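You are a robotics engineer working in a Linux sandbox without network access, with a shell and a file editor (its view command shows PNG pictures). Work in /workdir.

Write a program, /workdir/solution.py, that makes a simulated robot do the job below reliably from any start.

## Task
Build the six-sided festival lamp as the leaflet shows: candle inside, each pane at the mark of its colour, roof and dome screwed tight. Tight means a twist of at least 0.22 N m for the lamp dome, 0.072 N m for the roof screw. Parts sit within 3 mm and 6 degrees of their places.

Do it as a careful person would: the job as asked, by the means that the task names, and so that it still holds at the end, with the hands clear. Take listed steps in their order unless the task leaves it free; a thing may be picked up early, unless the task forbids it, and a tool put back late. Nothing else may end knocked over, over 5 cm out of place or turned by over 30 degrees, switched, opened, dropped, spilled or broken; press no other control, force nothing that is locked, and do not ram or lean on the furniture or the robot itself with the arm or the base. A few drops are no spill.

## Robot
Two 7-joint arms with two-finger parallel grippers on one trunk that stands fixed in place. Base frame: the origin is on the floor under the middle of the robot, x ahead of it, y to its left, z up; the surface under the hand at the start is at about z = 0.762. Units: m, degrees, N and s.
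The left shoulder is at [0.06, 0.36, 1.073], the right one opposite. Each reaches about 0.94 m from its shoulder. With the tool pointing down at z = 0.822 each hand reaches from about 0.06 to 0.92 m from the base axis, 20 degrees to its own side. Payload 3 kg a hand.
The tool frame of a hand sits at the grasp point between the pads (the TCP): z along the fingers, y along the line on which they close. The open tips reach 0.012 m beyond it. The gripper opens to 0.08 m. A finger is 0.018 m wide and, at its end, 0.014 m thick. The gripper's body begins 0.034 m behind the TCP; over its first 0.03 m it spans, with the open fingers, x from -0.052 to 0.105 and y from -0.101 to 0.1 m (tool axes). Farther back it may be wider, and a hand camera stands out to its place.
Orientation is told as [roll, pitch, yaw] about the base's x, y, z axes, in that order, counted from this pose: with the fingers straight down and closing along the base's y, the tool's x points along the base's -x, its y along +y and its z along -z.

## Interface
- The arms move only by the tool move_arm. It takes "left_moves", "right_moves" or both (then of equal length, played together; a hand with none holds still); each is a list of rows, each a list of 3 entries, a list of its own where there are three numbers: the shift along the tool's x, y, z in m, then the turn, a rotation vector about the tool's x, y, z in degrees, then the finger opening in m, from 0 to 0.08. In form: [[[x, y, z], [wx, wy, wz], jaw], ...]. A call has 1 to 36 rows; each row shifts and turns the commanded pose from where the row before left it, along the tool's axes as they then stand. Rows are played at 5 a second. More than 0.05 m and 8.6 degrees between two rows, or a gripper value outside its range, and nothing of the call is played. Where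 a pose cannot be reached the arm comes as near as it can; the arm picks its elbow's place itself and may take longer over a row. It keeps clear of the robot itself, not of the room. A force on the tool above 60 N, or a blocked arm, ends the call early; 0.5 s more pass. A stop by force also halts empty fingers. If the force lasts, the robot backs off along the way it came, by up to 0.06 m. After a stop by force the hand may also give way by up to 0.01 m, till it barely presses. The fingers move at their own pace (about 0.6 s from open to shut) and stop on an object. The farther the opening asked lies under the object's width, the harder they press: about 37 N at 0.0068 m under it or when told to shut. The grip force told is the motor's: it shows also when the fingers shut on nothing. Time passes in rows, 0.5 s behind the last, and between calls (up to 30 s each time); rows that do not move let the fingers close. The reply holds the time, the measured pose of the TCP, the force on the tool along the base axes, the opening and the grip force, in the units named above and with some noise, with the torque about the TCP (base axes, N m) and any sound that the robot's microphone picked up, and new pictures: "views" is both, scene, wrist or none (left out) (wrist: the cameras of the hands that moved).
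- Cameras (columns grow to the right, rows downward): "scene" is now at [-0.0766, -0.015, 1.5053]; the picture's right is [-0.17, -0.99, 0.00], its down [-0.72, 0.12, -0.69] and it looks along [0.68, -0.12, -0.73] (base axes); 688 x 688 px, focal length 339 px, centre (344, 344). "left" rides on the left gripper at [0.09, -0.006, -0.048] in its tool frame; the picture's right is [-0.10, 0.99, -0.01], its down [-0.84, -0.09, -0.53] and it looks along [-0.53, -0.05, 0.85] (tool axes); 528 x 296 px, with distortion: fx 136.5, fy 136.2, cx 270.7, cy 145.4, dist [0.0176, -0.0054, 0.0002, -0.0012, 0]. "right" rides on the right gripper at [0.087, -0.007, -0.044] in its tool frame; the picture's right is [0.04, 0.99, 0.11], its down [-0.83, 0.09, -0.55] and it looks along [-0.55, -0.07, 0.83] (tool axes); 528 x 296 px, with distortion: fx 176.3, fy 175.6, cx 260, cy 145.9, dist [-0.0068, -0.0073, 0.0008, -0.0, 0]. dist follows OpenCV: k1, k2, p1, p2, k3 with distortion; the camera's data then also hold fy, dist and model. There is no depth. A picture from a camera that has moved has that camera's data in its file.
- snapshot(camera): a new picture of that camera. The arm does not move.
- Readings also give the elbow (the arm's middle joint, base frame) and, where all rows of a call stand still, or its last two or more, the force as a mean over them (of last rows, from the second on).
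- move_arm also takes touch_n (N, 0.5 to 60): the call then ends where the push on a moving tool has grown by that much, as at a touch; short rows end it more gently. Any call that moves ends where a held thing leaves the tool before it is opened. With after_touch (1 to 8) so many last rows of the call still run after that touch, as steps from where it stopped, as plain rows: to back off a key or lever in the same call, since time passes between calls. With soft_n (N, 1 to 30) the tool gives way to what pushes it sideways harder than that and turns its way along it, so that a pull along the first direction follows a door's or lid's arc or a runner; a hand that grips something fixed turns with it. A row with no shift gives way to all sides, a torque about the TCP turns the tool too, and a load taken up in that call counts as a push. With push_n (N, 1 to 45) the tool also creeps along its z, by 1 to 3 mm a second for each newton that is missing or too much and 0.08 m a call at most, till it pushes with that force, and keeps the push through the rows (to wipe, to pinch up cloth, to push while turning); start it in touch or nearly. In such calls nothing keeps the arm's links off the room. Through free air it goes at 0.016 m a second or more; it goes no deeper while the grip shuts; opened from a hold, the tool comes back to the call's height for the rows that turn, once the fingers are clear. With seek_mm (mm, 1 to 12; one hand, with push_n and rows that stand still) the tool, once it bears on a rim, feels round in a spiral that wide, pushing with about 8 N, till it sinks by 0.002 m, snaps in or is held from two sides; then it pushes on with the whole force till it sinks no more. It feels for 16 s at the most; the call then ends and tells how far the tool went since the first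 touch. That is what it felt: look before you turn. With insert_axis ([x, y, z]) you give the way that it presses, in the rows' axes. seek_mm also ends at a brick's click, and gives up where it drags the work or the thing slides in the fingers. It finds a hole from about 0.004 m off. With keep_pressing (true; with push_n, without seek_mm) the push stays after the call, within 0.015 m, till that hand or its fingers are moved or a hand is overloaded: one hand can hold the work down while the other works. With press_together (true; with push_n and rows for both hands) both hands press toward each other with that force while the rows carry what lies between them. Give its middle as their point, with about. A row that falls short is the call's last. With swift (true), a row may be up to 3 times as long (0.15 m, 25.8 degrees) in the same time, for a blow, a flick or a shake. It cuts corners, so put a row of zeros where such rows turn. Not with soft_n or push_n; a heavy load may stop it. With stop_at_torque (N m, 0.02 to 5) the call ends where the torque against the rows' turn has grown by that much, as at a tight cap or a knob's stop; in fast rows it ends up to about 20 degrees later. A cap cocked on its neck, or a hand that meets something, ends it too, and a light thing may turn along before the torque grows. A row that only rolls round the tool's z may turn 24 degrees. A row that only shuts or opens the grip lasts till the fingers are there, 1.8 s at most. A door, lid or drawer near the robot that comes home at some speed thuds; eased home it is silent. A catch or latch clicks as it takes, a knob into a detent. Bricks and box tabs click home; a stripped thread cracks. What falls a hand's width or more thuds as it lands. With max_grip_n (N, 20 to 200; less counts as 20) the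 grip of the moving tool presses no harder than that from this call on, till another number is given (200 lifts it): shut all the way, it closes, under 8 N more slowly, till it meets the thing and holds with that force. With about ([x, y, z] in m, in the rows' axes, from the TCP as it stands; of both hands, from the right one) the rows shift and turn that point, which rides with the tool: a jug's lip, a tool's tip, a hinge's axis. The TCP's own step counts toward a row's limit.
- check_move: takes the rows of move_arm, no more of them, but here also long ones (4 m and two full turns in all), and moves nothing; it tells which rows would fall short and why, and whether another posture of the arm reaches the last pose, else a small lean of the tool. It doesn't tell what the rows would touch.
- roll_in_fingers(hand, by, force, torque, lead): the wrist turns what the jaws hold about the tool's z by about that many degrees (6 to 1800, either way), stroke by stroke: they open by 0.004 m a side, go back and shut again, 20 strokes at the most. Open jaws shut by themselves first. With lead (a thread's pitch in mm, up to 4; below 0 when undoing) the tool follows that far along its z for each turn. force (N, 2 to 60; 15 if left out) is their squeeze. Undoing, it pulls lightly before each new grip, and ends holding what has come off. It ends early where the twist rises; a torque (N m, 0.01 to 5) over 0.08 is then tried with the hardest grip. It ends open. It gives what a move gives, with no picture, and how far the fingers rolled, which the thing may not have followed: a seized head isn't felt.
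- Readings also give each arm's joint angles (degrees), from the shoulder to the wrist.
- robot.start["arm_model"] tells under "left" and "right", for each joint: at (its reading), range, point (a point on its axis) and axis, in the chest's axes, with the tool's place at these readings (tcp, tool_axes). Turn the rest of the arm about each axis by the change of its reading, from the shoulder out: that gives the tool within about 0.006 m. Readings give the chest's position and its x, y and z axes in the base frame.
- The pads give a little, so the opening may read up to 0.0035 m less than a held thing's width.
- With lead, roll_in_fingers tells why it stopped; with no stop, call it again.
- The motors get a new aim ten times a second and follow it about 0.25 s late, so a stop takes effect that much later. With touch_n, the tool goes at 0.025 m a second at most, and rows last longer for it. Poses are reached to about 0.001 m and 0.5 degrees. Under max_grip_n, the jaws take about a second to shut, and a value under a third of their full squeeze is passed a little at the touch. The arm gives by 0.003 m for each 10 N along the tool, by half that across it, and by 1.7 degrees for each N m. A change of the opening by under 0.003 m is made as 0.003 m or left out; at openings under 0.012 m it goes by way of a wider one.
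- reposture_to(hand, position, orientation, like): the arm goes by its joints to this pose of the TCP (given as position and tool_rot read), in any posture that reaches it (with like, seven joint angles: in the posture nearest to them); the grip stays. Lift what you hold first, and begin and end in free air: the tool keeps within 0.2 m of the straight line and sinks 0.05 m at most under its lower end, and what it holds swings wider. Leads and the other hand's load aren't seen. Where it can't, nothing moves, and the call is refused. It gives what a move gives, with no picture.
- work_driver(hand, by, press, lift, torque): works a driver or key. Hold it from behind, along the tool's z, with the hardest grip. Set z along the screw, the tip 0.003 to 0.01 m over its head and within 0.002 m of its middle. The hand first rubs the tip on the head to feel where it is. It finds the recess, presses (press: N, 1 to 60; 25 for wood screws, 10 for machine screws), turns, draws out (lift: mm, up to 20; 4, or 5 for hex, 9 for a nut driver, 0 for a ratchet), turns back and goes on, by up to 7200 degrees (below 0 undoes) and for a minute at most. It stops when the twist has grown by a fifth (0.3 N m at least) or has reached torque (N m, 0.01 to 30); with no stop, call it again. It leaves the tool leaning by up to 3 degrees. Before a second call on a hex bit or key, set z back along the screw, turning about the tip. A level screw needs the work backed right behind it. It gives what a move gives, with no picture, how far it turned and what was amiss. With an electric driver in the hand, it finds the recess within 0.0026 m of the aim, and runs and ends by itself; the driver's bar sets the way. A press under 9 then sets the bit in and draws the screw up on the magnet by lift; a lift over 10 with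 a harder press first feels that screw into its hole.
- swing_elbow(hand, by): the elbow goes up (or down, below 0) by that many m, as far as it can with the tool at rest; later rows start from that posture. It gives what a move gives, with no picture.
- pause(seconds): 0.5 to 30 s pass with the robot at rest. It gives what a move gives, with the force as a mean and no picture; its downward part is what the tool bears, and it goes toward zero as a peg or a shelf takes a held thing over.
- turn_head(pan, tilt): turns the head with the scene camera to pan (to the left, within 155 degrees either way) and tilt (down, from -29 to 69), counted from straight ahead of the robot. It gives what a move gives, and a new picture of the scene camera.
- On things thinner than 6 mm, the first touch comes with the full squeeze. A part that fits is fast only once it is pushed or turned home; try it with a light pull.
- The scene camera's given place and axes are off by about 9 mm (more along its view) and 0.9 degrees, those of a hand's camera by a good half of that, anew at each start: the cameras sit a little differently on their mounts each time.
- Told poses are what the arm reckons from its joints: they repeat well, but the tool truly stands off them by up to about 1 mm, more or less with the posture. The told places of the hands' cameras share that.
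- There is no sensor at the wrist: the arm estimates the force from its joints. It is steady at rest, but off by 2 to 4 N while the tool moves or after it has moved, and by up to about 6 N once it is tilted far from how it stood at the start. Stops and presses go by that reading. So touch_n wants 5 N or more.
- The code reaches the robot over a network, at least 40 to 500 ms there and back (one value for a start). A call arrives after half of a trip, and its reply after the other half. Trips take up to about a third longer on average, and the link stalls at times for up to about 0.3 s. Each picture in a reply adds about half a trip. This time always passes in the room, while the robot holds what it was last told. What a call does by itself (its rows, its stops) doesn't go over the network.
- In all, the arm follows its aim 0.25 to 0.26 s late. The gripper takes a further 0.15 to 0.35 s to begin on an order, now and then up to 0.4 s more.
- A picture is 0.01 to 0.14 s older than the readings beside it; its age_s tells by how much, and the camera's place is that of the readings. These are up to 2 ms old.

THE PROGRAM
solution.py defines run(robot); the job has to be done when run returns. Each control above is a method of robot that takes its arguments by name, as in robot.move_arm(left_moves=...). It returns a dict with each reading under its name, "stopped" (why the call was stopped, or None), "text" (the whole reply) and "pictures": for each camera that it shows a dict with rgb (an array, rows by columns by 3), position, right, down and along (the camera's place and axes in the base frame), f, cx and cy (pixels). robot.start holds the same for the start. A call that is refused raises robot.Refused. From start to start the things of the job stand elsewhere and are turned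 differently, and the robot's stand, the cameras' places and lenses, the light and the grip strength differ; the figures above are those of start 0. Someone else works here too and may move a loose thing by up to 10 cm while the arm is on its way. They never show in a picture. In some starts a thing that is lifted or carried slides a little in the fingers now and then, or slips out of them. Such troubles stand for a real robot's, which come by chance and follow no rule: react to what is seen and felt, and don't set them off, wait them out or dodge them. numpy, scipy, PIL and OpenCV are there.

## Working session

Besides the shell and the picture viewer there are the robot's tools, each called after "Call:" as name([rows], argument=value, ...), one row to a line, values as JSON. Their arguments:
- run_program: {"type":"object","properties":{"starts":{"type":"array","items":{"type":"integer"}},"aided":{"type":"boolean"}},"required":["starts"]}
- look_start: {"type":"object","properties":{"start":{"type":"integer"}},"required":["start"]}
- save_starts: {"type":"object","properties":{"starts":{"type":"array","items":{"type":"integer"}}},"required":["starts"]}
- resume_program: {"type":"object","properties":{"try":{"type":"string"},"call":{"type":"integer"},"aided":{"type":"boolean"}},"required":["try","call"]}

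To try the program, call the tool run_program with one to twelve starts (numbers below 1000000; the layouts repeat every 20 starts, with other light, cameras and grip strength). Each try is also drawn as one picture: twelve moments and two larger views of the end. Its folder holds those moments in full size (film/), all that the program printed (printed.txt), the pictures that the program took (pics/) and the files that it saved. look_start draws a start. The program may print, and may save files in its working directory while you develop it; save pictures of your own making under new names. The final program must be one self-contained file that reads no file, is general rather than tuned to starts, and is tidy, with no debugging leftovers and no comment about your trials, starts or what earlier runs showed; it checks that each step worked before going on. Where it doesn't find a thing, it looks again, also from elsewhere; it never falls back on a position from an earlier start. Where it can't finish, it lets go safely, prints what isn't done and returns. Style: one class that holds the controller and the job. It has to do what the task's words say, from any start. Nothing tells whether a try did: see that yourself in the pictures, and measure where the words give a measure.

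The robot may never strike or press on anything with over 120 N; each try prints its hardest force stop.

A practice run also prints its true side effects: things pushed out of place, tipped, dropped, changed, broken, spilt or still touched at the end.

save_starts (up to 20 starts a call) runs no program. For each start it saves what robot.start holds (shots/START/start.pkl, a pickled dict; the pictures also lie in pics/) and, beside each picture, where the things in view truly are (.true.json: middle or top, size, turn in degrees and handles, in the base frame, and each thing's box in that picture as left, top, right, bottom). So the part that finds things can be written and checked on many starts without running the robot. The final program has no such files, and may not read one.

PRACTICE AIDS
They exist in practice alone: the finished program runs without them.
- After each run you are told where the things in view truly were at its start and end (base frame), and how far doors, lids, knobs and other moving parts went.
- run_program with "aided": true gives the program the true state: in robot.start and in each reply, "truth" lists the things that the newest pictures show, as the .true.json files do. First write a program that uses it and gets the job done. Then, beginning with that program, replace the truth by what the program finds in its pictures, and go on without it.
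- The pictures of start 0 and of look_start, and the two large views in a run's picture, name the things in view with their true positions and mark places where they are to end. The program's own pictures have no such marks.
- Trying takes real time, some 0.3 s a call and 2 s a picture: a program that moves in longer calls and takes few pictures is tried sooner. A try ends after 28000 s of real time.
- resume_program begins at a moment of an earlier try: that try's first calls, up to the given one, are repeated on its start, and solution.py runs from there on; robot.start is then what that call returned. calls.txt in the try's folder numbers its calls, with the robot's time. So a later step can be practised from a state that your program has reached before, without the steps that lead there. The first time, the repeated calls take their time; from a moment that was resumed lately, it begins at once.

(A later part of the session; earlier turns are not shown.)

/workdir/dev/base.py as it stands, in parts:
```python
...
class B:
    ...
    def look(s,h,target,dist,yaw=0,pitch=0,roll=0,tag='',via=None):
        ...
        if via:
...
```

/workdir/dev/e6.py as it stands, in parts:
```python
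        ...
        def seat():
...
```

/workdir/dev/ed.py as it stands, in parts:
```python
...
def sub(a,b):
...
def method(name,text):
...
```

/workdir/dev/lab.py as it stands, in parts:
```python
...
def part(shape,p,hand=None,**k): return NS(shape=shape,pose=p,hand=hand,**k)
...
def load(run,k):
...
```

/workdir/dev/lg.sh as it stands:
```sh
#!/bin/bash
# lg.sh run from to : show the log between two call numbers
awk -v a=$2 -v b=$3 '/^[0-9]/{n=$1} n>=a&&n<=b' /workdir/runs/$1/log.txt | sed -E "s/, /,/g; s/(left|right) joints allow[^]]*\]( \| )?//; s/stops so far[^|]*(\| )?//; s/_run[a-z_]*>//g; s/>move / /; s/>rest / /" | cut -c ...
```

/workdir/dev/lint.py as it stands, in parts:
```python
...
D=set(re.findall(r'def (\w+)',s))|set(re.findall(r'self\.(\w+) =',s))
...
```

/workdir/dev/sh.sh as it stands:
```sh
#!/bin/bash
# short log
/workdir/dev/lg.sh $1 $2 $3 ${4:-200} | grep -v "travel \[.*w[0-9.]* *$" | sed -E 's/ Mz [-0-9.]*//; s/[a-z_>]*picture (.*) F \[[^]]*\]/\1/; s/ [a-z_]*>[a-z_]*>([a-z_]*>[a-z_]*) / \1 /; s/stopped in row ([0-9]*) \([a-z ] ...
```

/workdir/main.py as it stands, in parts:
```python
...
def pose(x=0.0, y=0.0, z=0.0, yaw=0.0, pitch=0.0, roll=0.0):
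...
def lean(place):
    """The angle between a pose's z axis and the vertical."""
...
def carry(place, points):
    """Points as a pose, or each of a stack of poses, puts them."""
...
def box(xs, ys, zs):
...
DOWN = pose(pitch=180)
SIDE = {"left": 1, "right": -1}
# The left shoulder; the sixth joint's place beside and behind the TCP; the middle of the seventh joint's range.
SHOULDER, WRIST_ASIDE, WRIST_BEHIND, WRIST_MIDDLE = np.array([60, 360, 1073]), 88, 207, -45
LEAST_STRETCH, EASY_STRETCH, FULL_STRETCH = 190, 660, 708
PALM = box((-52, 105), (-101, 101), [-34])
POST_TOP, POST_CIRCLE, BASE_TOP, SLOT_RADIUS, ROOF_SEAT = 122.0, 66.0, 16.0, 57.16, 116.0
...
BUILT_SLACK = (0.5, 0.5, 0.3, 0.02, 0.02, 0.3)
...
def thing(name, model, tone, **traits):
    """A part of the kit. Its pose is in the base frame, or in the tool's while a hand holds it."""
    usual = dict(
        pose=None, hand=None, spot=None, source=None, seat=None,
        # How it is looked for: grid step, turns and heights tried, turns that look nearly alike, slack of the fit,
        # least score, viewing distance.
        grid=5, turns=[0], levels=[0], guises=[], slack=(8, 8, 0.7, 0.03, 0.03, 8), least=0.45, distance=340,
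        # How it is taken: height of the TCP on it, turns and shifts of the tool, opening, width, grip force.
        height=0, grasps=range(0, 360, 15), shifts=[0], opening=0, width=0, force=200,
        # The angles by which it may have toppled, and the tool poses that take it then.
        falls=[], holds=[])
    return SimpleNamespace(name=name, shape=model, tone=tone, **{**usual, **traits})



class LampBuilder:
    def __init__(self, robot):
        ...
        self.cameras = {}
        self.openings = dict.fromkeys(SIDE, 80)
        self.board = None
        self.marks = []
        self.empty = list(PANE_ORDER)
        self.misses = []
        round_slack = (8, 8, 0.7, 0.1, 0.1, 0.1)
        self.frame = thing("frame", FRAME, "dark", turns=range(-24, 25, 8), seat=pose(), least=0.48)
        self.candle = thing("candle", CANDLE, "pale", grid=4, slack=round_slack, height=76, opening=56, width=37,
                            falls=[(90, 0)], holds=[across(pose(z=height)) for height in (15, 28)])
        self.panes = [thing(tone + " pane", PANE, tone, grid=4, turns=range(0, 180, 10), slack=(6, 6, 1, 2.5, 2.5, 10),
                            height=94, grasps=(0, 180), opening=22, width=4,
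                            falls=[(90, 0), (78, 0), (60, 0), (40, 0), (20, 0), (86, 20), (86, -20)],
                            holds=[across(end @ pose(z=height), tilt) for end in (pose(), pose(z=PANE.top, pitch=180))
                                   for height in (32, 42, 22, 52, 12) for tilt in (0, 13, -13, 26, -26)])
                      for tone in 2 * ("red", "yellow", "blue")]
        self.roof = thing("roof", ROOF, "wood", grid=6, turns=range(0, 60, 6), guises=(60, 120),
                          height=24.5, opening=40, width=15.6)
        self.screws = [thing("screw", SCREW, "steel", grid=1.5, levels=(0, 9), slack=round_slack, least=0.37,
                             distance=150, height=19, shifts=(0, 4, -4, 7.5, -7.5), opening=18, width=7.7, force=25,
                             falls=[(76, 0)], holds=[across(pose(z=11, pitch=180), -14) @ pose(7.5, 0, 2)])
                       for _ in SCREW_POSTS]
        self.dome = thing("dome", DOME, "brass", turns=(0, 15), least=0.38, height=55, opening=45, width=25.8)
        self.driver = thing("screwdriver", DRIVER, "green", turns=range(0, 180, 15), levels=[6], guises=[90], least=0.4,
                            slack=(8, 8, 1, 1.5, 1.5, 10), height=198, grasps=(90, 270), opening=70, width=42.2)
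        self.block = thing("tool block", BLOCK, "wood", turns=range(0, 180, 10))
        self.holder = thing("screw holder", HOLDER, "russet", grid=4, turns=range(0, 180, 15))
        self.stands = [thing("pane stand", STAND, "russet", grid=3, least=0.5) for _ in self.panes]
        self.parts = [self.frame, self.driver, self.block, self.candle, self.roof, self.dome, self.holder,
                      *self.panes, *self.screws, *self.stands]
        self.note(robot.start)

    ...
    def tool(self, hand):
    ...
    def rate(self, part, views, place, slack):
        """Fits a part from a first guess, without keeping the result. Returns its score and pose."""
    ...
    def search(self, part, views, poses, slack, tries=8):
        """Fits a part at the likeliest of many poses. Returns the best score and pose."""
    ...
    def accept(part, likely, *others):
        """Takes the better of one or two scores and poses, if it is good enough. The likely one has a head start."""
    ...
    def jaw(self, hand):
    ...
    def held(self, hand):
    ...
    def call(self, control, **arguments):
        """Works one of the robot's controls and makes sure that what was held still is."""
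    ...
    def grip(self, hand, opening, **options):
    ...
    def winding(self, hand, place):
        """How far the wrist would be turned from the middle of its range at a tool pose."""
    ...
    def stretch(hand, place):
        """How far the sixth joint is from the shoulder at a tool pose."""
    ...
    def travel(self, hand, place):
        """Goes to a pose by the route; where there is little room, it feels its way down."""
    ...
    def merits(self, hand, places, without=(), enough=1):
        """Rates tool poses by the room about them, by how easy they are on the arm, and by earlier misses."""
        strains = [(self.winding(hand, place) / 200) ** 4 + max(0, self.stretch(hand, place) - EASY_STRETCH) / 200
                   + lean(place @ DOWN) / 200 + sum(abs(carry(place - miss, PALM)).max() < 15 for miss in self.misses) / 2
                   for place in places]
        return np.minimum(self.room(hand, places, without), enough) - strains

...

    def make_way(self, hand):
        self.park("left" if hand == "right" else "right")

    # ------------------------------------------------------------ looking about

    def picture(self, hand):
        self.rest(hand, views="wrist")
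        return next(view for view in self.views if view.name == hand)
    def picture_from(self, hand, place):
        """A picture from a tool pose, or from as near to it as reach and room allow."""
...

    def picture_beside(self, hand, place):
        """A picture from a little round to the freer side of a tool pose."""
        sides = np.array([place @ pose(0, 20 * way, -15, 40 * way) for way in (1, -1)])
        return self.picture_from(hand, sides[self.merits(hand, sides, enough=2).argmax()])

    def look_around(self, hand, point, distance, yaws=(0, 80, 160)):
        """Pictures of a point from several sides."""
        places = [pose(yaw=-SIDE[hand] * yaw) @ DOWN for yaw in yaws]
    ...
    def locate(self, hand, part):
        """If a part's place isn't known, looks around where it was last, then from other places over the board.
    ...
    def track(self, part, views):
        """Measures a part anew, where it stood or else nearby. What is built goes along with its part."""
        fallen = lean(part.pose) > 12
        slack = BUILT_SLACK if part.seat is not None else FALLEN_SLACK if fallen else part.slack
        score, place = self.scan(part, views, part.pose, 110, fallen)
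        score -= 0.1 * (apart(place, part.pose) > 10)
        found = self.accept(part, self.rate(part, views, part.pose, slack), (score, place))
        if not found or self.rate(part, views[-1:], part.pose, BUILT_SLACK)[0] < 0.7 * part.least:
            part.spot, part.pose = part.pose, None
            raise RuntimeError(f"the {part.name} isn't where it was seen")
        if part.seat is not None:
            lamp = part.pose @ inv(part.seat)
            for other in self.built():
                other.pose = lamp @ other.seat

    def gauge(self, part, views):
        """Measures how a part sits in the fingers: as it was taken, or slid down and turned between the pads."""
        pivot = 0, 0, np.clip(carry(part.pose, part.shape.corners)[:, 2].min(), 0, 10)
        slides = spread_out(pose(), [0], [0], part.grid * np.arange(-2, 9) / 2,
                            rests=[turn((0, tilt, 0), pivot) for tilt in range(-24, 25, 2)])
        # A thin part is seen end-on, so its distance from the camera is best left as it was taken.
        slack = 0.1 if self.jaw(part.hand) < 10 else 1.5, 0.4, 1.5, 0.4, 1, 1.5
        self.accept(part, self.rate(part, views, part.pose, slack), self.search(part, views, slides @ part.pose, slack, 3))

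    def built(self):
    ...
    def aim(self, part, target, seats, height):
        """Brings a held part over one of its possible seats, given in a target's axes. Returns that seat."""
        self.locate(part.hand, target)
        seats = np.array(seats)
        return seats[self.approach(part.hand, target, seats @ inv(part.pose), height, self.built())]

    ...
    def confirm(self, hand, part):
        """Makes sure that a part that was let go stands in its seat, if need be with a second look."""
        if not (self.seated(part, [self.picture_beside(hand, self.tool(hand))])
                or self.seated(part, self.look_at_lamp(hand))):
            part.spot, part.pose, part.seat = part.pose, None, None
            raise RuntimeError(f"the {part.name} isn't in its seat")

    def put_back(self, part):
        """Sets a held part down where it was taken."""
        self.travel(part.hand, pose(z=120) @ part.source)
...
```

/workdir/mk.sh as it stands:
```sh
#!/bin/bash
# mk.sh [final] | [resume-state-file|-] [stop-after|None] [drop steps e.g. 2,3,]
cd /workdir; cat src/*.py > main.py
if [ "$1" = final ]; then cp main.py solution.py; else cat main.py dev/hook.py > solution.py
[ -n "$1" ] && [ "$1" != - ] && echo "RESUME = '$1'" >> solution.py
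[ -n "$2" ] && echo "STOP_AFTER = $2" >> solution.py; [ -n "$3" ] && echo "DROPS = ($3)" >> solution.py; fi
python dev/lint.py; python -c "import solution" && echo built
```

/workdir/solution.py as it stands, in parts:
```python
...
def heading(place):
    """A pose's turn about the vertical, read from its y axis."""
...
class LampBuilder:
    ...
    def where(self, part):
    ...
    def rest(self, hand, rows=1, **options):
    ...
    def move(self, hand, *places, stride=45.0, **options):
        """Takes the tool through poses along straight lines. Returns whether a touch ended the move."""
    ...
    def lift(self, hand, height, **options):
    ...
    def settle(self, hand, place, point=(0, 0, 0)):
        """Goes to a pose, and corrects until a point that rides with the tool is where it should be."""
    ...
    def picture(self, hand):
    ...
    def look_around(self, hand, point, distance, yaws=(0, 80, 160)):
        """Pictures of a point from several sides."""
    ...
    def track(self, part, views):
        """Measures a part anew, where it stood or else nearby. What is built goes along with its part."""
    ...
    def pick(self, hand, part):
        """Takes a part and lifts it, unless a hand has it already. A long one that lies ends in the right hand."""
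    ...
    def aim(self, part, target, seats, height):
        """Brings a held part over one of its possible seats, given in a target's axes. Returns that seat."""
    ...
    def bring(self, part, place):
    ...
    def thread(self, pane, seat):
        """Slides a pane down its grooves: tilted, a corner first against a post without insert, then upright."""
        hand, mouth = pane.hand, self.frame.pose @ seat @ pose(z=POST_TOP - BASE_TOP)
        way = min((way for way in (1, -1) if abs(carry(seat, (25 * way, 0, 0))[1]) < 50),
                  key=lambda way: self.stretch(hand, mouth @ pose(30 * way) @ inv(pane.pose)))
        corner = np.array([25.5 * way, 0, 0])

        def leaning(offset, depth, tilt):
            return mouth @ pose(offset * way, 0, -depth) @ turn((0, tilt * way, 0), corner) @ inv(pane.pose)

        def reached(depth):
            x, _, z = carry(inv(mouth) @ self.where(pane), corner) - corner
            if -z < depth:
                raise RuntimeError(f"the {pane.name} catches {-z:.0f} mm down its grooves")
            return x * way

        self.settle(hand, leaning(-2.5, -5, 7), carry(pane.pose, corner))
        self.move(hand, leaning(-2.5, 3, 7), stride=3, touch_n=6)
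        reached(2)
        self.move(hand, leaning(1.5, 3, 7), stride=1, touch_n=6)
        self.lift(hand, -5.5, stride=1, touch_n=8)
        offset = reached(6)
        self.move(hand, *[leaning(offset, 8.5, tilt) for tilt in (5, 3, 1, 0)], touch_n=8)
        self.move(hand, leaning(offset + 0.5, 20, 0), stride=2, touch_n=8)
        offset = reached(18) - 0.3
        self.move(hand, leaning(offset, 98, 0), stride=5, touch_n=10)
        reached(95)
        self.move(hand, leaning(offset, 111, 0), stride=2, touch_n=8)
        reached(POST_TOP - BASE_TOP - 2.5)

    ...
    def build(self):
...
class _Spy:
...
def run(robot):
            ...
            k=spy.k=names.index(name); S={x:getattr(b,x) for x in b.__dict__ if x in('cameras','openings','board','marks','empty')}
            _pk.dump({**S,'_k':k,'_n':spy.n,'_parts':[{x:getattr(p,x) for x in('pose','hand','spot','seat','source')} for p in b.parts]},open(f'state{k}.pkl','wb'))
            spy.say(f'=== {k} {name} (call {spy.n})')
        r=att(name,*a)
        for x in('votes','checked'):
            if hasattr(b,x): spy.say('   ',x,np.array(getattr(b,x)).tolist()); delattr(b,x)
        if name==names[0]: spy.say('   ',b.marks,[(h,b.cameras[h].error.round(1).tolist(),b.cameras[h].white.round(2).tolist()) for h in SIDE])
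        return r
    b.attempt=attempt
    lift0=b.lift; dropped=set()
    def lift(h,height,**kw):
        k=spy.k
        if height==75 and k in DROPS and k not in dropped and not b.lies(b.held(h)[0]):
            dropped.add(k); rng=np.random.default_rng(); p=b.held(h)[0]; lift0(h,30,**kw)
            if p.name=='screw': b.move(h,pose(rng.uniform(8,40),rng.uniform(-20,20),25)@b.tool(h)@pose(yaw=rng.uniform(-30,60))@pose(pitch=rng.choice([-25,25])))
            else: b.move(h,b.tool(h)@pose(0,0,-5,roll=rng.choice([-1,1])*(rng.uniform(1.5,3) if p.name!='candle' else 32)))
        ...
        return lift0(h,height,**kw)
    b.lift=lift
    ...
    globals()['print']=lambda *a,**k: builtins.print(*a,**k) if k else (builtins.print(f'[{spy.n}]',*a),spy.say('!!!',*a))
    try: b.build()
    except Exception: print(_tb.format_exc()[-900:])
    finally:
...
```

View /workdir/tmp/m.png

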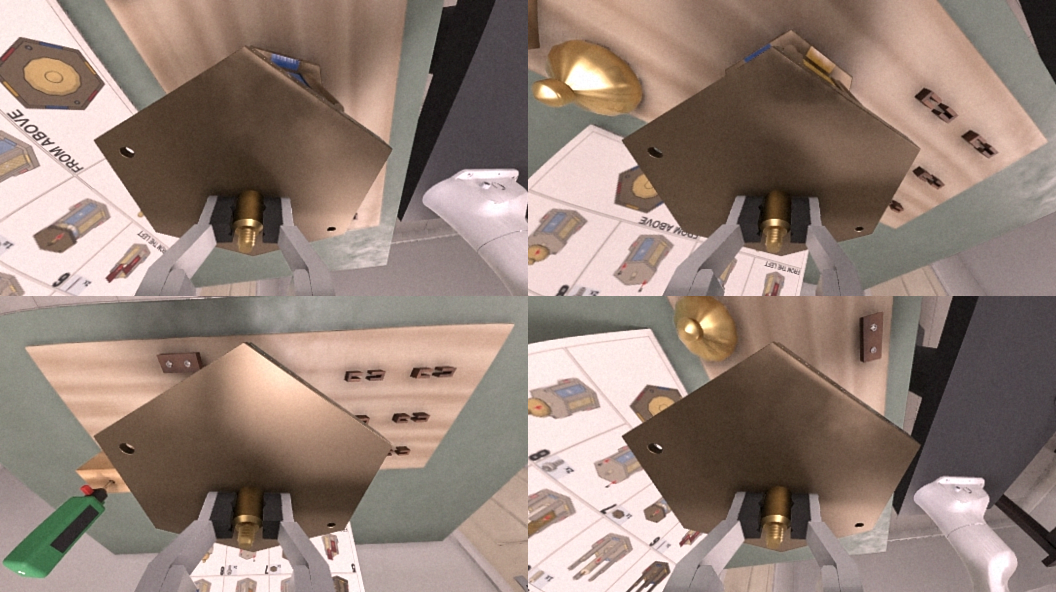

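```bash
cd /workdir/dev && cat > e.py <<'E'
from ed import *
sub('SIDE = {"left": 1, "right": -1}\n','SIDE, OTHER = {"left": 1, "right": -1}, {"left": "right", "right": "left"}\n')
sub("PALM = box(","PARKED_JOINTS = [-35, -10, 0, 130, 0, 60, -55]\nPALM = box(")
method("park",'''
    def wound(self, hand):
        """How far an upper arm has turned from its easy posture."""
        return abs(self.reply[hand + "_joint angles"][2])

    def park(self, hand):
        """Takes a hand up and out to its side, and its arm to an easy posture."""
        place = pose(430, 640 * SIDE[hand], self.board[2, 3] + 330, -20 * SIDE[hand]) @ DOWN
        if norm((place - self.tool(hand))[:3, 3]) > 50:
            self.travel(hand, place)
        if self.wound(hand) > 30:
            self.call("reposture_to", hand=hand, position=(place[:3, 3] / 1000).tolist(),
                      orientation=[0, 0, -20 * SIDE[hand]], like=PARKED_JOINTS)
''')
method("make_way",'''
    def make_way(self, hand):
        """Parks the other hand, and this one too if its arm has wound itself up."""
        self.park(OTHER[hand])
        if self.wound(hand) > 85:
            self.park(hand)
''')
sub('''        self.locate(part.hand, target)
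        seats = np.array(seats)
''','''        self.locate(OTHER[part.hand], target)
        self.make_way(part.hand)
        seats = np.array(seats)
''')
method("picture_beside",'''
    def picture_beside(self, hand, place):
        """A picture from a little round to the freer side of a tool pose, drawn back to see past the load."""
        back = sum(part.bulk for part in self.held(hand))
        sides = np.array([place @ pose(0, 20 * way, -15, 40 * way) @ pose(-back) for way in (1, -1)])
        return self.picture_from(hand, sides[self.merits(hand, sides, enough=2).argmax()])
''')
sub('''        # How it is taken: height of the TCP on it, turns and shifts of the tool, opening, width, grip force.
        height=0, grasps=range(0, 360, 15), shifts=[0], opening=0, width=0, force=200,
''','''        # How it is taken: height of the TCP on it, turns and shifts of the tool, opening, width, grip force,
        # and how far the hand draws back to see past it.
        height=0, grasps=range(0, 360, 15), shifts=[0], opening=0, width=0, force=40, bulk=0,
''')
sub('''opening=56, width=37,
                            falls''','''opening=56, width=37.5,
                            force=25, falls''')
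sub("height=24.5, opening=40, width=15.6)","height=24.5, opening=40, width=15.6, bulk=90)")
sub('''least=0.38, height=55, opening=45, width=25.8)''','''least=0.38,
                          height=55, opening=45, width=25.8, bulk=40)''')
sub('''slack=(8, 8, 1, 1.5, 1.5, 10), height=198, grasps=(90, 270), opening=70, width=42.2)''','''slack=(8, 8, 1, 1.5, 1.5, 10),
                            height=198, grasps=(90, 270), opening=70, width=42.2, force=200)''')
sub("least=0.37,","least=0.4,")
sub('''        if not found or self.rate(part, views[-1:], part.pose, BUILT_SLACK)[0] < 0.7 * part.least:
''','''        if found and part.seat is None:
            found = self.rate(part, views[-1:], part.pose, BUILT_SLACK)[0] > 0.7 * part.least
        if not found:
''')
sub('''            part.spot, part.pose, part.seat = part.pose, None, None
''','''            part.spot, part.pose, part.seat = part.pose, None, None
            self.grip(hand, 0)
            if self.jaw(hand) > 1.5:
                part.pose, part.hand = inv(pose(z=part.height) @ DOWN), hand
''')
sub('''"""Makes sure that a part that was let go stands in its seat, if need be with a second look."""''','''"""Makes sure that a part that was let go stands in its seat. One that clings to a pad is held again."""''')
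sub('''        strains = [(self.winding(hand, place) / 200) ** 4 + max(0, self.stretch(hand, place) - EASY_STRETCH) / 200
                   + lean(place @ DOWN) / 200 + sum(abs(carry(place - miss, PALM)).max() < 15 for miss in self.misses) / 2
                   for place in places]
''','''        strains = [(self.winding(hand, place) / 200) ** 4
                   + (max(0, self.stretch(hand, place) - EASY_STRETCH) + lean(place @ DOWN)) / 200
                   + sum(abs(carry(place - miss, PALM)).max() < 15 for miss in self.misses) / 2 for place in places]
''')
sub('''        self.accept(part, self.rate(part, views, part.pose, slack), self.search(part, views, slides @ part.pose, slack, 3))
''','''        slid = self.search(part, views, slides @ part.pose, slack, 3)
        self.accept(part, self.rate(part, views, part.pose, slack), slid)
''')
E
python e.py; cd ..; ./mk.sh; dev/sh.sh 034_start18 62 92
```

```text
unused checked
built
62 t169 l take>settle [655.9,267.7,887.3] [-0.3,0.3,33.8] F [0.5,0.1,-0.3] w22.0  
63 t172 l take_by_top>take [656.1,268.0,859.9] [0.2,0.0,33.8] F [0.6,0.7,0.5] w22.0  
64 t173 l take>grip [656.0,267.9,859.4] [0.1,0.0,33.8] F [0.0,1.0,-0.2] w4.1  
65 t176 l lift>lift [655.4,267.2,934.7] [0.2,0.0,33.9] F [1.3,-0.2,-3.5] w4.1  
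68 t182 l [508.2,-16.7,1009.6] [0.1,-0.3,-48.9] w4.1 PIC 
70 t186 l [529.1,-17.2,994.3] [-0.4,0.2,-89.0] w4.1 PIC 
    search yellow pane HELD True [0.89,0.89] [0.4,0.3,94.0,-179.9,-0.2,179.6] err [1.0,0.1,0.3] yaw 0.4 lean 0.5/0
    search frame  True [0.79,0.79] [587.3,-14.7,764.5,-0.0,0.1,1.3] err [0.4,0.3,-0.5] yaw 0.3 lean 0.1/0
71 t188 l fit_pane>thread>settle [530.1,-6.8,988.0] [-0.2,-7.4,-89.1] F [1.6,-0.5,0.0] w4.1  
72 t190 l fit_pane>thread [530.3,-7.2,981.2] [-0.2,-7.4,-89.1] F [2.9,-0.1,0.4] w4.1  
73 t192 l fit_pane>lift>lift [529.9,-6.9,993.9] [0.3,-7.4,-89.2] F [1.1,-1.4,-1.8] w4.1  
!!! Trouble with pane 1: the yellow pane catches 2 mm down its grooves
76 t196 l [510.3,-16.4,1009.6] [-0.3,0.2,-49.1] w4.1 PIC 
78 t200 l [530.3,-15.5,994.6] [-0.2,-0.1,-88.6] w4.1 PIC 
    search yellow pane HELD True [0.9,0.9] [0.5,0.2,94.0,-179.9,-0.3,179.6] err [0.3,0.7,0.5] yaw 0.8 lean 0.2/0
    search frame  True [0.81,0.81] [587.4,-14.4,765.0,-0.0,0.1,1.4] err [0.5,0.6,-0.0] yaw 0.4 lean 0.1/0
79 t203 l fit_pane>thread>settle [529.7,-7.1,988.6] [0.2,-7.6,-89.2] F [1.6,0.9,-1.4] w4.1  
80 t204 l fit_pane>thread>settle [529.8,-6.4,988.3] [0.1,-7.6,-89.2] F [0.9,1.0,-1.2] w4.1  
81 t206 l fit_pane>thread [530.1,-6.6,980.6] [-0.2,-7.2,-89.2] F [0.8,0.3,-0.8] w4.1  
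82 t207 l fit_pane>thread [530.1,-3.1,980.4] [-0.2,-7.5,-88.7] F [1.8,-0.5,-0.1] w4.1  
83 t210 l lift>lift [529.6,-3.2,975.6] [-0.1,-7.7,-88.8] F [1.6,-2.2,0.7] w4.1  
84 t211 l fit_pane>thread [530.6,-14.5,971.7] [-0.1,-0.2,-89.1] F [1.5,-2.2,-1.9] w4.1  
85 t214 l fit_pane>thread [530.6,-15.7,960.8] [-0.1,0.0,-89.1] F [0.6,-0.2,-1.6] w4.1  
86 t218 l fit_pane>thread [530.4,-15.3,882.7] [-0.2,-0.5,-88.7] F [-0.7,-0.8,0.2] w4.1  
87 t220 l fit_pane>thread [530.5,-15.1,875.3] [-0.1,-0.2,-89.1] F [0.8,1.9,0.8] w4.1  r7 TOUCH
88 t222 l fit_pane>let_go>grip [530.5,-15.1,875.3] [-0.1,-0.2,-89.1] F [0.9,1.5,0.4] w22.0  
89 t224 l lift>lift [530.5,-15.2,914.8] [-0.1,-0.2,-89.1] F [2.6,-1.0,-2.6] w22.0  
91 t227 l [510.9,-15.9,929.7] [-0.2,0.1,-49.1] w22.0 PIC 
=== 3 pane 2 (call 91)
```

```bash
cd /workdir/dev && cat > e.py <<'E'
from ed import *
sub("        reached(2)\n","        reached(1.3)\n")
sub("    try: b.build()\n","    try: globals()['experiment'](b,spy) if 'experiment' in globals() else b.build()\n")
sub("    b.attempt=attempt\n","    b.attempt=attempt; spy.k=first\n")
E
python e.py; cat > xbase.py <<'E'
def _save(b,spy,k):
    S={x:getattr(b,x) for x in b.__dict__ if x in('cameras','openings','board','marks','empty')}
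    _pk.dump({**S,'_k':11,'_n':spy.n,'_parts':[{x:getattr(p,x) for x in('pose','hand','spot','seat','source')} for p in b.parts]},open(f'state{k}.pkl','wb')); print('saved',k)
def _tell(b,spy,tag):
    H=inv(b.holder.pose)
    s=[(carry(H,np.array(t['centre'])*1000).round(1).tolist(),t['tilt'],t['yaw']) for t in b.reply.get('truth') or [] if t['name'].endswith('roof screw') and norm(carry(H,np.array(t['centre'])*1000))<80]
    tip=(H@b.where(b.driver))[:3,3].round(1).tolist() if b.driver.hand else ''
    print(tag,'tip',tip,'F',b.reply['right_contact_force'],'Mz',b.reply['right_ft_torque'][2],s,(b.reply['stopped'] or '')[:40])
E
cat > x1.py <<'E'
def experiment(b,spy):
    h='right'; b.make_way(h)
    V=b.look_around(h,carry(b.holder.pose,(0,0,18)),130); b.track(b.holder,V); _tell(b,spy,'around')
    holes=[pose(y=15),pose(y=-15)]
    hole=min(holes,key=lambda p:(b.holder.pose@p)[1,3])
    for p in holes:
        pl=pose(yaw=80)@DOWN; eye=carry(pl,b.cameras[h].mount[:3,3])
        b.picture_from(h,pose(*carry(b.holder.pose@p,(0,0,95))-eye)@pl); _tell(b,spy,'over')
    b.pick(h,b.driver)
    seat=b.aim(b.driver,b.holder,[hole@pose(z=18,yaw=y) for y in range(0,360,30)],12)
    b.bring(b.driver,b.holder.pose@seat@pose(z=2)); b.picture(h); _tell(b,spy,'hover'); _save(b,spy,50)
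    b.lift(h,-12,stride=.7,touch_n=5); b.picture(h); _tell(b,spy,'touch')
    b.lift(h,25,stride=1); b.picture(h); _tell(b,spy,'lifted')
    b.bring(b.driver,b.holder.pose@seat@pose(z=1))
    b.call('work_driver',hand=h,by=360,press=7,lift=18); _tell(b,spy,'wd'); b.picture(h); _tell(b,spy,'wd')
E
cd ..; ./mk.sh /workdir/runs/028_start11/state11.pkl 12; cat dev/xbase.py dev/x1.py >> solution.py; grep "===" runs/028_start11/log.txt | tail -1
```

```text
unused checked
built
=== 11 starting screw 2 (call 322)
```

Call:
resume_program(try="028_start11", call=322, aided=true)

```text
start 11: the program ran to its end; ended at 773 s after 39 calls; force stops 0; side effects: mosaic tools power is still touched; picture: runs/035_start11/film.png
truly, at the start (base frame, m): blue mosaic pane middle [0.746, 0.042, 0.865], turned -98.0 degrees; red mosaic pane middle [0.557, 0.079, 0.865], turned -8.0 degrees; yellow mosaic pane middle [0.62, 0.075, 0.865], turned 124.0 degrees; blue mosaic pane middle [0.638, 0.192, 0.865], turned 159.0 degrees; red mosaic pane middle [0.744, 0.183, 0.865], turned -14.0 degrees; yellow mosaic pane middle [0.541, 0.199, 0.865], turned -6.0 degrees; battery candle middle [0.575, -0.275, 0.861], turned -114.0 degrees; lamp roof middle [0.512, -0.365, 0.831], turned -111.0 degrees; roof screw middle [0.471, -0.216, 0.819], turned -121.0 degrees; lamp dome middle [0.701, -0.267, 0.848], turned -55.0 degrees; electric cross screwdriver middle [0.678, -0.441, 0.972], turned -96.0 degrees; way bar (green end pushed in: it drives in; red: o middle [0.673, -0.44, 0.921], slid to 0.005 (shut -0.005, open 0.005); electric cross screwdriver shaft middle [0.677, -0.441, 0.868], turned to 0.0 degrees (shut 0.0, open 360.0); tool block middle [0.677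, -0.441, 0.848], turned -96.0 degrees; lamp frame middle [0.648, -0.101, 0.874], turned -96.0 degrees; lamp board middle [0.628, -0.099, 0.817], turned -96.0 degrees
truly, at the end (base frame, m): blue mosaic pane middle [0.704, -0.108, 0.881], turned 83.0 degrees; red mosaic pane middle [0.613, -0.146, 0.881], turned 143.0 degrees; yellow mosaic pane middle [0.67, -0.153, 0.881], turned -157.0 degrees; blue mosaic pane middle [0.591, -0.094, 0.881], turned 83.0 degrees; red mosaic pane middle [0.682, -0.055, 0.881], turned -37.0 degrees; yellow mosaic pane middle [0.626, -0.048, 0.881], turned 23.0 degrees; battery candle middle [0.647, -0.1, 0.877], turned -144.0 degrees; lamp roof middle [0.648, -0.1, 0.947], turned -97.0 degrees; roof screw middle [0.656, -0.035, 0.94], turned -66.0 degrees; lamp dome middle [0.701, -0.266, 0.848], turned -55.0 degrees; electric cross screwdriver middle [0.485, -0.247, 0.983], turned -156.0 degrees; way bar (green end pushed in: it drives in; red: o middle [0.483, -0.242, 0.933], slid to 0.005 (shut -0.005, open 0.005); electric cross screwdriver shaft middle [0.485, -0.246, 0.879], turned to -50.5 degrees (shut 0.0, open 360.0); lamp frame middle [0.648, -0.1, 0.874], turned -97.0 degrees; lamp board middle [0.628, -0.099, 0.817], turned -96.0 degrees; tool block middle [0.676, -0.441, 0.848], turned -96.0 degrees
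truly, parts that move: way bar (green end pushed in: it drives in; red: o slides from -5 (shut) to 5 (open) mm: 5 at the start, 5 to 5 on the way, 5 at the end; electric cross screwdriver shaft turns from 0 (shut) to 360 (open) degrees: 0 at the start, -50.5 to 0 on the way, -50.5 at the end
[329] around tip  F [0.2, -0.5, 0.8] Mz 0.35 [] 
[331] over tip  F [0.4, -1.9, 1.5] Mz -0.01 [] 
[333] over tip  F [0.4, -0.4, 1.3] Mz -0.01 [([0.6, -15.8, 5.6], 5, -136.0)] 
[352] hover tip [-0.6, -14.8, 19.6] F [-0.2, -0.8, -1.5] Mz -0.09 [] 
[352] saved 50
[354] touch tip [0.6, -14.5, 10.9] F [1.3, 0.2, -1.0] Mz 0.13 [] 
[356] lifted tip [-0.8, -14.8, 37.1] F [0.0, -1.4, -1.8] Mz -0.11 [] 
[360] wd tip [-0.1, -16.5, 17.0] F [-0.6, -0.5, -0.4] Mz -0.07 [] the bit has found no recess
[361] wd tip [-0.1, -16.5, 16.9] F [-0.6, -0.4, -0.4] Mz -0.07 [] 
[361] sim 773s real 250s
```

```bash
cd /workdir/dev && cat > x2.py <<'E'
def experiment(b,spy):
    h='right'; D=b.driver
    def twist(deg,dz,**k):
        W=b.where(D); n=int(abs(deg)/8)+1
        return b.move(h,*[W@pose(z=dz*(i+1)/n,yaw=deg*(i+1)/n)@inv(D.pose) for i in range(n)],**k)
    print('winding',b.winding(h,b.tool(h)))
    b.lift(h,-12,stride=.7,touch_n=4); _tell(b,spy,'touch')
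    for i in range(3):
        twist(30,0); b.lift(h,-3,stride=.4,touch_n=3); _tell(b,spy,'seat')
    b.rest(h,8,push_n=9); _tell(b,spy,'motor')
    b.lift(h,2.3,stride=.5); b.rest(h,3); _tell(b,spy,'eased')
    for i in range(12):
        twist(130*(-1)**(i+1),1.0); _tell(b,spy,f'tw{i}')
    b.picture(h); _tell(b,spy,'pic')
    b.lift(h,10,stride=1); b.picture(h); _tell(b,spy,'lifted')
    b.lift(h,-26,stride=.7,touch_n=4); _tell(b,spy,'touch')
E
cd ..; ./mk.sh /workdir/runs/035_start11/state50.pkl 12; cat dev/xbase.py dev/x2.py >> solution.py
```

```text
unused checked
built
```

Call:
resume_program(try="035_start11", call=352, aided=true)

```text
start 11: the program ran to its end; ended at 751 s after 26 calls; force stops 0; side effects: mosaic tools power is still touched; picture: runs/036_start11/film.png
truly, at the start (base frame, m): blue mosaic pane middle [0.746, 0.042, 0.865], turned -98.0 degrees; red mosaic pane middle [0.557, 0.079, 0.865], turned -8.0 degrees; yellow mosaic pane middle [0.62, 0.075, 0.865], turned 124.0 degrees; blue mosaic pane middle [0.638, 0.192, 0.865], turned 159.0 degrees; red mosaic pane middle [0.744, 0.183, 0.865], turned -14.0 degrees; yellow mosaic pane middle [0.541, 0.199, 0.865], turned -6.0 degrees; battery candle middle [0.575, -0.275, 0.861], turned -114.0 degrees; lamp roof middle [0.512, -0.365, 0.831], turned -111.0 degrees; roof screw middle [0.471, -0.216, 0.819], turned -121.0 degrees; lamp dome middle [0.701, -0.267, 0.848], turned -55.0 degrees; electric cross screwdriver middle [0.678, -0.441, 0.972], turned -96.0 degrees; way bar (green end pushed in: it drives in; red: o middle [0.673, -0.44, 0.921], slid to 0.005 (shut -0.005, open 0.005); electric cross screwdriver shaft middle [0.677, -0.441, 0.868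], turned to 0.0 degrees (shut 0.0, open 360.0); tool block middle [0.677, -0.441, 0.848], turned -96.0 degrees; lamp frame middle [0.648, -0.101, 0.874], turned -96.0 degrees; lamp board middle [0.628, -0.099, 0.817], turned -96.0 degrees
truly, at the end (base frame, m): red mosaic pane middle [0.613, -0.146, 0.881], turned 143.0 degrees; yellow mosaic pane middle [0.669, -0.153, 0.881], turned -157.0 degrees; blue mosaic pane middle [0.591, -0.094, 0.881], turned 83.0 degrees; red mosaic pane middle [0.682, -0.055, 0.881], turned -37.0 degrees; yellow mosaic pane middle [0.626, -0.048, 0.881], turned 23.0 degrees; lamp roof middle [0.648, -0.1, 0.947], turned -97.0 degrees; roof screw middle [0.656, -0.035, 0.94], turned -66.0 degrees; lamp dome middle [0.7, -0.266, 0.848], turned -55.0 degrees; electric cross screwdriver middle [0.486, -0.242, 0.984], turned -66.0 degrees; way bar (green end pushed in: it drives in; red: o middle [0.482, -0.244, 0.934], slid to 0.005 (shut -0.005, open 0.005); electric cross screwdriver shaft middle [0.487, -0.243, 0.88], turned to -111.3 degrees (shut 0.0, open 360.0); lamp frame middle [0.648, -0.1, 0.874], turned -97.0 degrees; lamp board middle [0.628, -0.099, 0.817], turned -96.0 degrees; tool block middle [0.676, -0.441, 0.848], turned -96.0 degrees; festival lamp leaflet middle [0.921, -0.227, 0.947], turned -92.0 degrees
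truly, parts that move: way bar (green end pushed in: it drives in; red: o slides from -5 (shut) to 5 (open) mm: 5 at the start, 5 to 5 on the way, 5 at the end; electric cross screwdriver shaft turns from 0 (shut) to 360 (open) degrees: 0 at the start, -111.3 to 0 on the way, -111.3 at the end
[352] winding -35.5
[353] touch tip [0.5, -14.7, 11.6] F [1.1, -0.9, -1.3] Mz 0.22 [] stopped in row 15 (right hand): the forc
[355] seat tip [0.2, -14.8, 11.6] F [1.7, -0.9, -0.6] Mz 0.09 [] stopped in row 4 (right hand): the force
[357] seat tip [0.3, -15.3, 11.8] F [1.0, -1.2, -2.4] Mz 0.11 [] stopped in row 4 (right hand): the force
[359] seat tip [0.3, -15.6, 11.9] F [0.7, -1.8, -2.7] Mz 0.07 [] stopped in row 5 (right hand): the force
[360] motor tip [0.1, -15.4, 9.8] F [0.2, -3.3, 6.0] Mz 0.12 [] 
[362] eased tip [0.1, -15.4, 9.5] F [0.7, -2.2, 0.7] Mz 0.11 [] 
[363] tw0 tip [0.8, -15.0, 10.4] F [1.8, -2.6, 2.0] Mz 0.03 [] 
[364] tw1 tip [0.3, -15.5, 11.9] F [2.1, -2.3, -1.8] Mz 0.11 [] 
[365] tw2 tip [0.7, -14.5, 14.2] F [1.1, -1.9, -0.6] Mz 0.13 [] 
[366] tw3 tip [-0.3, -14.9, 15.8] F [1.5, -0.2, 0.0] Mz 0.01 [] 
[367] tw4 tip [-0.4, -14.2, 16.9] F [0.3, 0.1, -1.7] Mz -0.08 [] 
[368] tw5 tip [-0.0, -13.0, 18.8] F [1.1, -2.1, -1.5] Mz 0.03 [] 
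[369] tw6 tip [-1.2, -14.0, 20.7] F [-0.8, -0.2, -1.2] Mz 0.18 [] 
[370] tw7 tip [-0.4, -13.0, 22.0] F [0.4, -0.6, -2.1] Mz -0.05 [] 
[371] tw8 tip [-0.9, -13.8, 24.0] F [0.8, 0.0, -1.4] Mz 0.23 [] 
[372] tw9 tip [0.4, -14.2, 25.3] F [0.9, -0.7, -1.5] Mz 0.08 [] 
[373] tw10 tip [-0.8, -14.2, 27.7] F [1.1, -0.9, -1.7] Mz 0.07 [] 
[374] tw11 tip [0.4, -12.9, 28.6] F [0.4, -0.5, -1.0] Mz -0.02 [] 
[375] pic tip [0.4, -12.8, 28.9] F [0.0, -0.2, -1.3] Mz -0.01 [] 
[377] lifted tip [0.5, -13.0, 38.9] F [0.1, -0.6, -2.8] Mz -0.02 [] 
[378] touch tip [0.7, -12.8, 17.8] F [0.7, -1.5, -1.5] Mz 0.11 [] stopped in row 33 (right hand): the forc
[378] sim 751s real 173s
```

```bash
cd /workdir && ls runs/036_start11/pics runs/035_start11/pics | tr '\n' ' '; python - <<'E'
import cv2,glob,numpy as np
F=sorted(glob.glob('/workdir/runs/035_start11/pics/*right.png')); G=sorted(glob.glob('/workdir/runs/036_start11/pics/*right.png'))
ims=[cv2.imread(f) for f in (F[4],F[5],G[-2],G[-1])]
cv2.imwrite('/workdir/tmp/m.png',np.vstack([np.hstack([cv2.resize(i[0:200,130:400],None,fx=2,fy=2,interpolation=cv2.INTER_CUBIC) for i in ims[k:k+2]]) for k in (0,2)]))
E
```

```text
runs/035_start11/pics: 371_right.json 371_right.png 373_right.json 373_right.png 375_right.json 375_right.png 377_right.json 377_right.png 379_right.json 379_right.png 383_right.json 383_right.png 385_right.json 385_right.png 392_right.json 392_right.png 394_right.json 394_right.png 399_right.json 399_right.png 401_right.json 401_right.png 404_right.json 404_right.png 410_right.json 410_right.png  runs/036_start11/pics: 401_right.json 401_right.png 426_right.json 426_right.png 428_right.json 428_right.png 
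```

View /workdir/tmp/m.png

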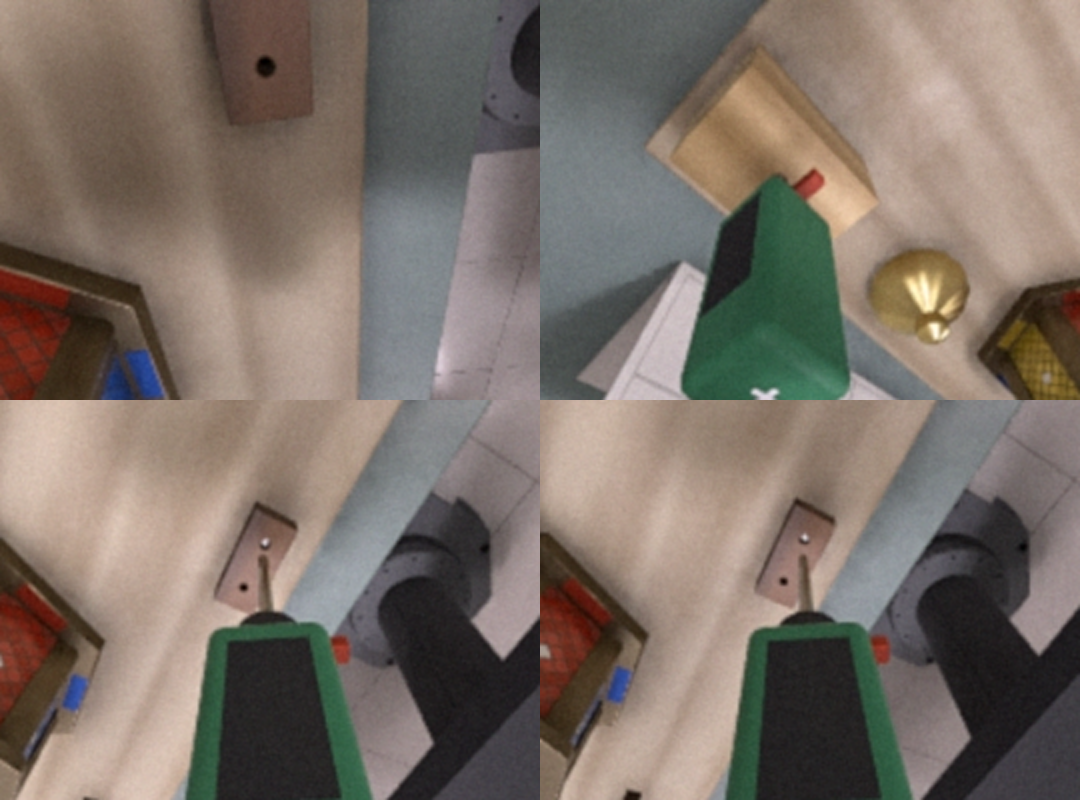

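```bash
cd /workdir && python - <<'E'
import cv2,glob,numpy as np
F=['035_start11/pics/394','035_start11/pics/399','035_start11/pics/404','035_start11/pics/410','036_start11/pics/426','036_start11/pics/428']
ims=[cv2.imread(f'/workdir/runs/{f}_right.png') for f in F]
cv2.imwrite('/workdir/tmp/m.png',np.vstack([np.hstack([cv2.resize(i[45:105,232:292],None,fx=5,fy=5,interpolation=cv2.INTER_CUBIC) for i in ims[k:k+3]]) for k in (0,3)]))
E
```

```text
(no output)
```

View /workdir/tmp/m.png

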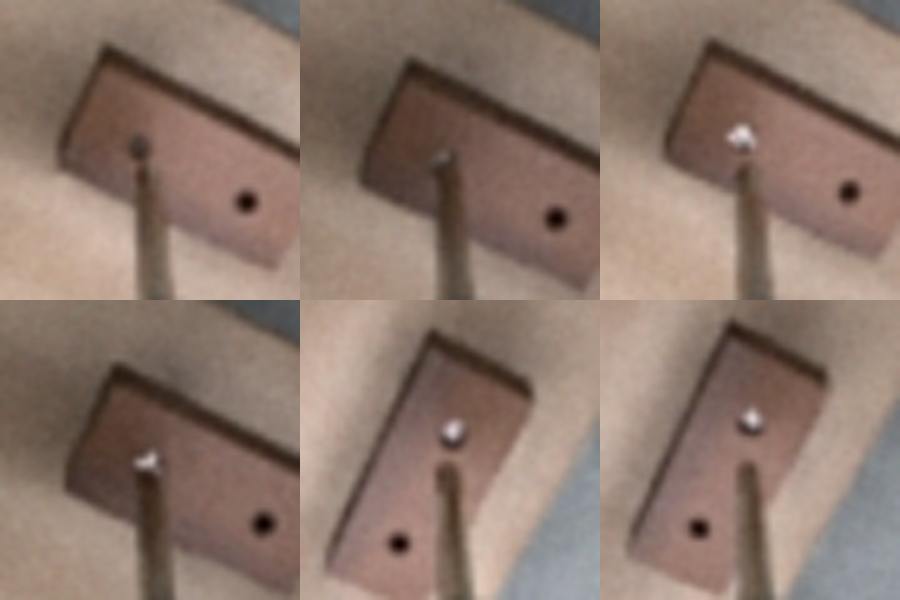

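```bash
cd /workdir/dev && cat > x3.py <<'E'
def experiment(b,spy):
    h='right'; D=b.driver; H=b.holder.pose; y0=heading(inv(H)@b.where(D))
    def at(z,yaw=0,x=0,y=0,tilt=0): return H@pose(.2+x,-15.1+y,z,y0+yaw,tilt)@inv(D.pose)
    def probe(tag):
        b.settle(h,at(24),D.pose[:3,3]); b.picture(h); _tell(b,spy,tag+' up')
        b.move(h,at(7),stride=.7,touch_n=4); _tell(b,spy,tag+' probe')
    probe('first')
    b.rest(h,10,push_n=25); _tell(b,spy,'push25')
    b.move(h,*[at(z) for z in np.arange(6,24,.5)]); probe('plain')
    b.rest(h,12,push_n=42); _tell(b,spy,'push42')
    b.move(h,*[at(z,-70*np.sin((z-8)*1.1)) for z in np.arange(8,20,.1)]); probe('twist')
    b.rest(h,6,push_n=10); _tell(b,spy,'push10')
    b.move(h,*[at(z,0,1.5*np.cos(z*8),1.5*np.sin(z*8)) for z in np.arange(9,20,.1)]); probe('orbit')
    b.rest(h,6,push_n=10); _tell(b,spy,'push10')
    b.move(h,*[at(z,tilt=8) for z in np.arange(9,20,.3)]); probe('tilt')
E
cd ..; ./mk.sh /workdir/runs/035_start11/state50.pkl 12; cat dev/xbase.py dev/x3.py >> solution.py
```

```text
unused checked
built
```

Call:
resume_program(try="035_start11", call=352, aided=true)

```text
start 11: the program ran to its end; ended at 691 s after 9 calls; force stops 1, the hardest at 60 N; side effects: mosaic tools power is still touched; picture: runs/037_start11/film.png
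truly, at the start (base frame, m): blue mosaic pane middle [0.746, 0.042, 0.865], turned -98.0 degrees; red mosaic pane middle [0.557, 0.079, 0.865], turned -8.0 degrees; yellow mosaic pane middle [0.62, 0.075, 0.865], turned 124.0 degrees; blue mosaic pane middle [0.638, 0.192, 0.865], turned 159.0 degrees; red mosaic pane middle [0.744, 0.183, 0.865], turned -14.0 degrees; yellow mosaic pane middle [0.541, 0.199, 0.865], turned -6.0 degrees; battery candle middle [0.575, -0.275, 0.861], turned -114.0 degrees; lamp roof middle [0.512, -0.365, 0.831], turned -111.0 degrees; roof screw middle [0.471, -0.216, 0.819], turned -121.0 degrees; lamp dome middle [0.701, -0.267, 0.848], turned -55.0 degrees; electric cross screwdriver middle [0.678, -0.441, 0.972], turned -96.0 degrees; way bar (green end pushed in: it drives in; red: o middle [0.673, -0.44, 0.921], slid to 0.005 (shut -0.005, open 0.005); electric cross screwdriver shaft middle [0.677, -0.441, 0.868], turned to 0.0 degrees (shut 0.0, open 360.0); tool block middle [0.677, -0.441, 0.848], turned -96.0 degrees; lamp frame middle [0.648, -0.101, 0.874], turned -96.0 degrees; lamp board middle [0.628, -0.099, 0.817], turned -96.0 degrees
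truly, at the end (base frame, m): red mosaic pane middle [0.613, -0.146, 0.881], turned 143.0 degrees; blue mosaic pane middle [0.59, -0.094, 0.881], turned 83.0 degrees; red mosaic pane middle [0.681, -0.055, 0.881], turned -37.0 degrees; yellow mosaic pane middle [0.626, -0.048, 0.881], turned 23.0 degrees; lamp roof middle [0.647, -0.1, 0.947], turned -98.0 degrees; lamp dome middle [0.7, -0.266, 0.848], turned -55.0 degrees; electric cross screwdriver middle [0.483, -0.245, 0.999], turned -156.0 degrees; way bar (green end pushed in: it drives in; red: o middle [0.48, -0.241, 0.948], slid to 0.005 (shut -0.005, open 0.005); electric cross screwdriver shaft middle [0.481, -0.246, 0.895], turned to -226.9 degrees (shut 0.0, open 360.0); lamp frame middle [0.647, -0.1, 0.874], turned -97.0 degrees; lamp board middle [0.627, -0.099, 0.817], turned -96.0 degrees; tool block middle [0.676, -0.441, 0.848], turned -96.0 degrees
truly, parts that move: way bar (green end pushed in: it drives in; red: o slides from -5 (shut) to 5 (open) mm: 5 at the start, 5 to 5 on the way, 5 at the end; electric cross screwdriver shaft turns from 0 (shut) to 360 (open) degrees: 0 at the start, -226.9 to 0 on the way, -226.9 at the end
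[355] first up tip [0.1, -14.8, 24.0] F [-0.6, -1.5, -1.2] Mz -0.04 [] 
[356] first probe tip [0.8, -14.8, 11.6] F [-0.4, -0.5, -0.8] Mz 0.16 [] stopped in row 22 (right hand): the forc
[357] push25 tip [2.8, -13.8, 10.5] F [0.1, -1.2, 3.7] Mz 0.1 [] stopped in row 7 (right hand): the force
[361] Traceback (most recent call last):
  File "solution.py", line 1282, in run
    try: globals()['experiment'](b,spy) if 'experiment' in globals() else b.build()
         ~~~~~~~~~~~~~~~~~~~~~~~^^^^^^^
  File "solution.py", line 1304, in experiment
    b.move(h,*[at(z) for z in np.arange(6,24,.5)]); probe('plain')
                                                    ~~~~~^^^^^^^^^
  File "solution.py", line 1300, in probe
    b.settle(h,at(24),D.pose[:3,3]); b.picture(h); _tell(b,spy,tag+' up')
    ~~~~~~~~^^^^^^^^^^^^^^^^^^^^^^^
  File "solution.py", line 567, in settle
    raise RuntimeError(f"the {hand} hand falls short")
RuntimeError: the right hand falls short

[361] sim 690s real 46s
```

```bash
cd /workdir && dev/lg.sh 037_start11 355 362 420 | grep "^3"; ls runs/037_start11/film | tail -4
```

```text
355 t672 r experiment>probe>picture [487.8,-244.3,1036.1] [0.4,0.0,23.6] F [-0.6,-1.5,-1.2] Mz -0.04 w42.0 PIC 
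356 t677 r experiment>probe [487.2,-244.1,1023.7] [0.2,-0.3,23.6] F [-0.4,-0.5,-0.8] Mz 0.16 w42.0  stopped in row 22 (right hand): TOUCH
357 t680 r experiment [489.3,-243.4,1022.6] [0.2,-0.3,23.9] F [0.1,-1.2,3.7] Mz 0.1 w41.8  stopped in row 7 (right hand): the force on the tool passed its limit at 60 N (the readings are from after the stop); the commanded pose is now the measured one
358 t688 r experiment [486.7,-244.1,1026.4] [0.0,-1.2,23.4] F [4.2,0.4,-18.6] Mz -0.04 w41.8  
359 t688 r experiment>probe>settle [487.9,-244.3,1041.4] [0.0,-0.8,23.9] F [7.6,0.8,-18.5] Mz -0.08 w41.8  
360 t690 r experiment>probe>settle [485.7,-244.1,1038.2] [-0.2,-0.9,23.9] F [5.9,0.8,-18.4] Mz -0.08 w41.8  
361 t690 r experiment>probe>settle [484.6,-244.0,1044.7] [0.1,0.8,23.9] F [-0.2,-1.9,-1.1] Mz 0.04 w42.0  
08_691s.png
09_691s.png
10_691s.png
11_691s.png
```

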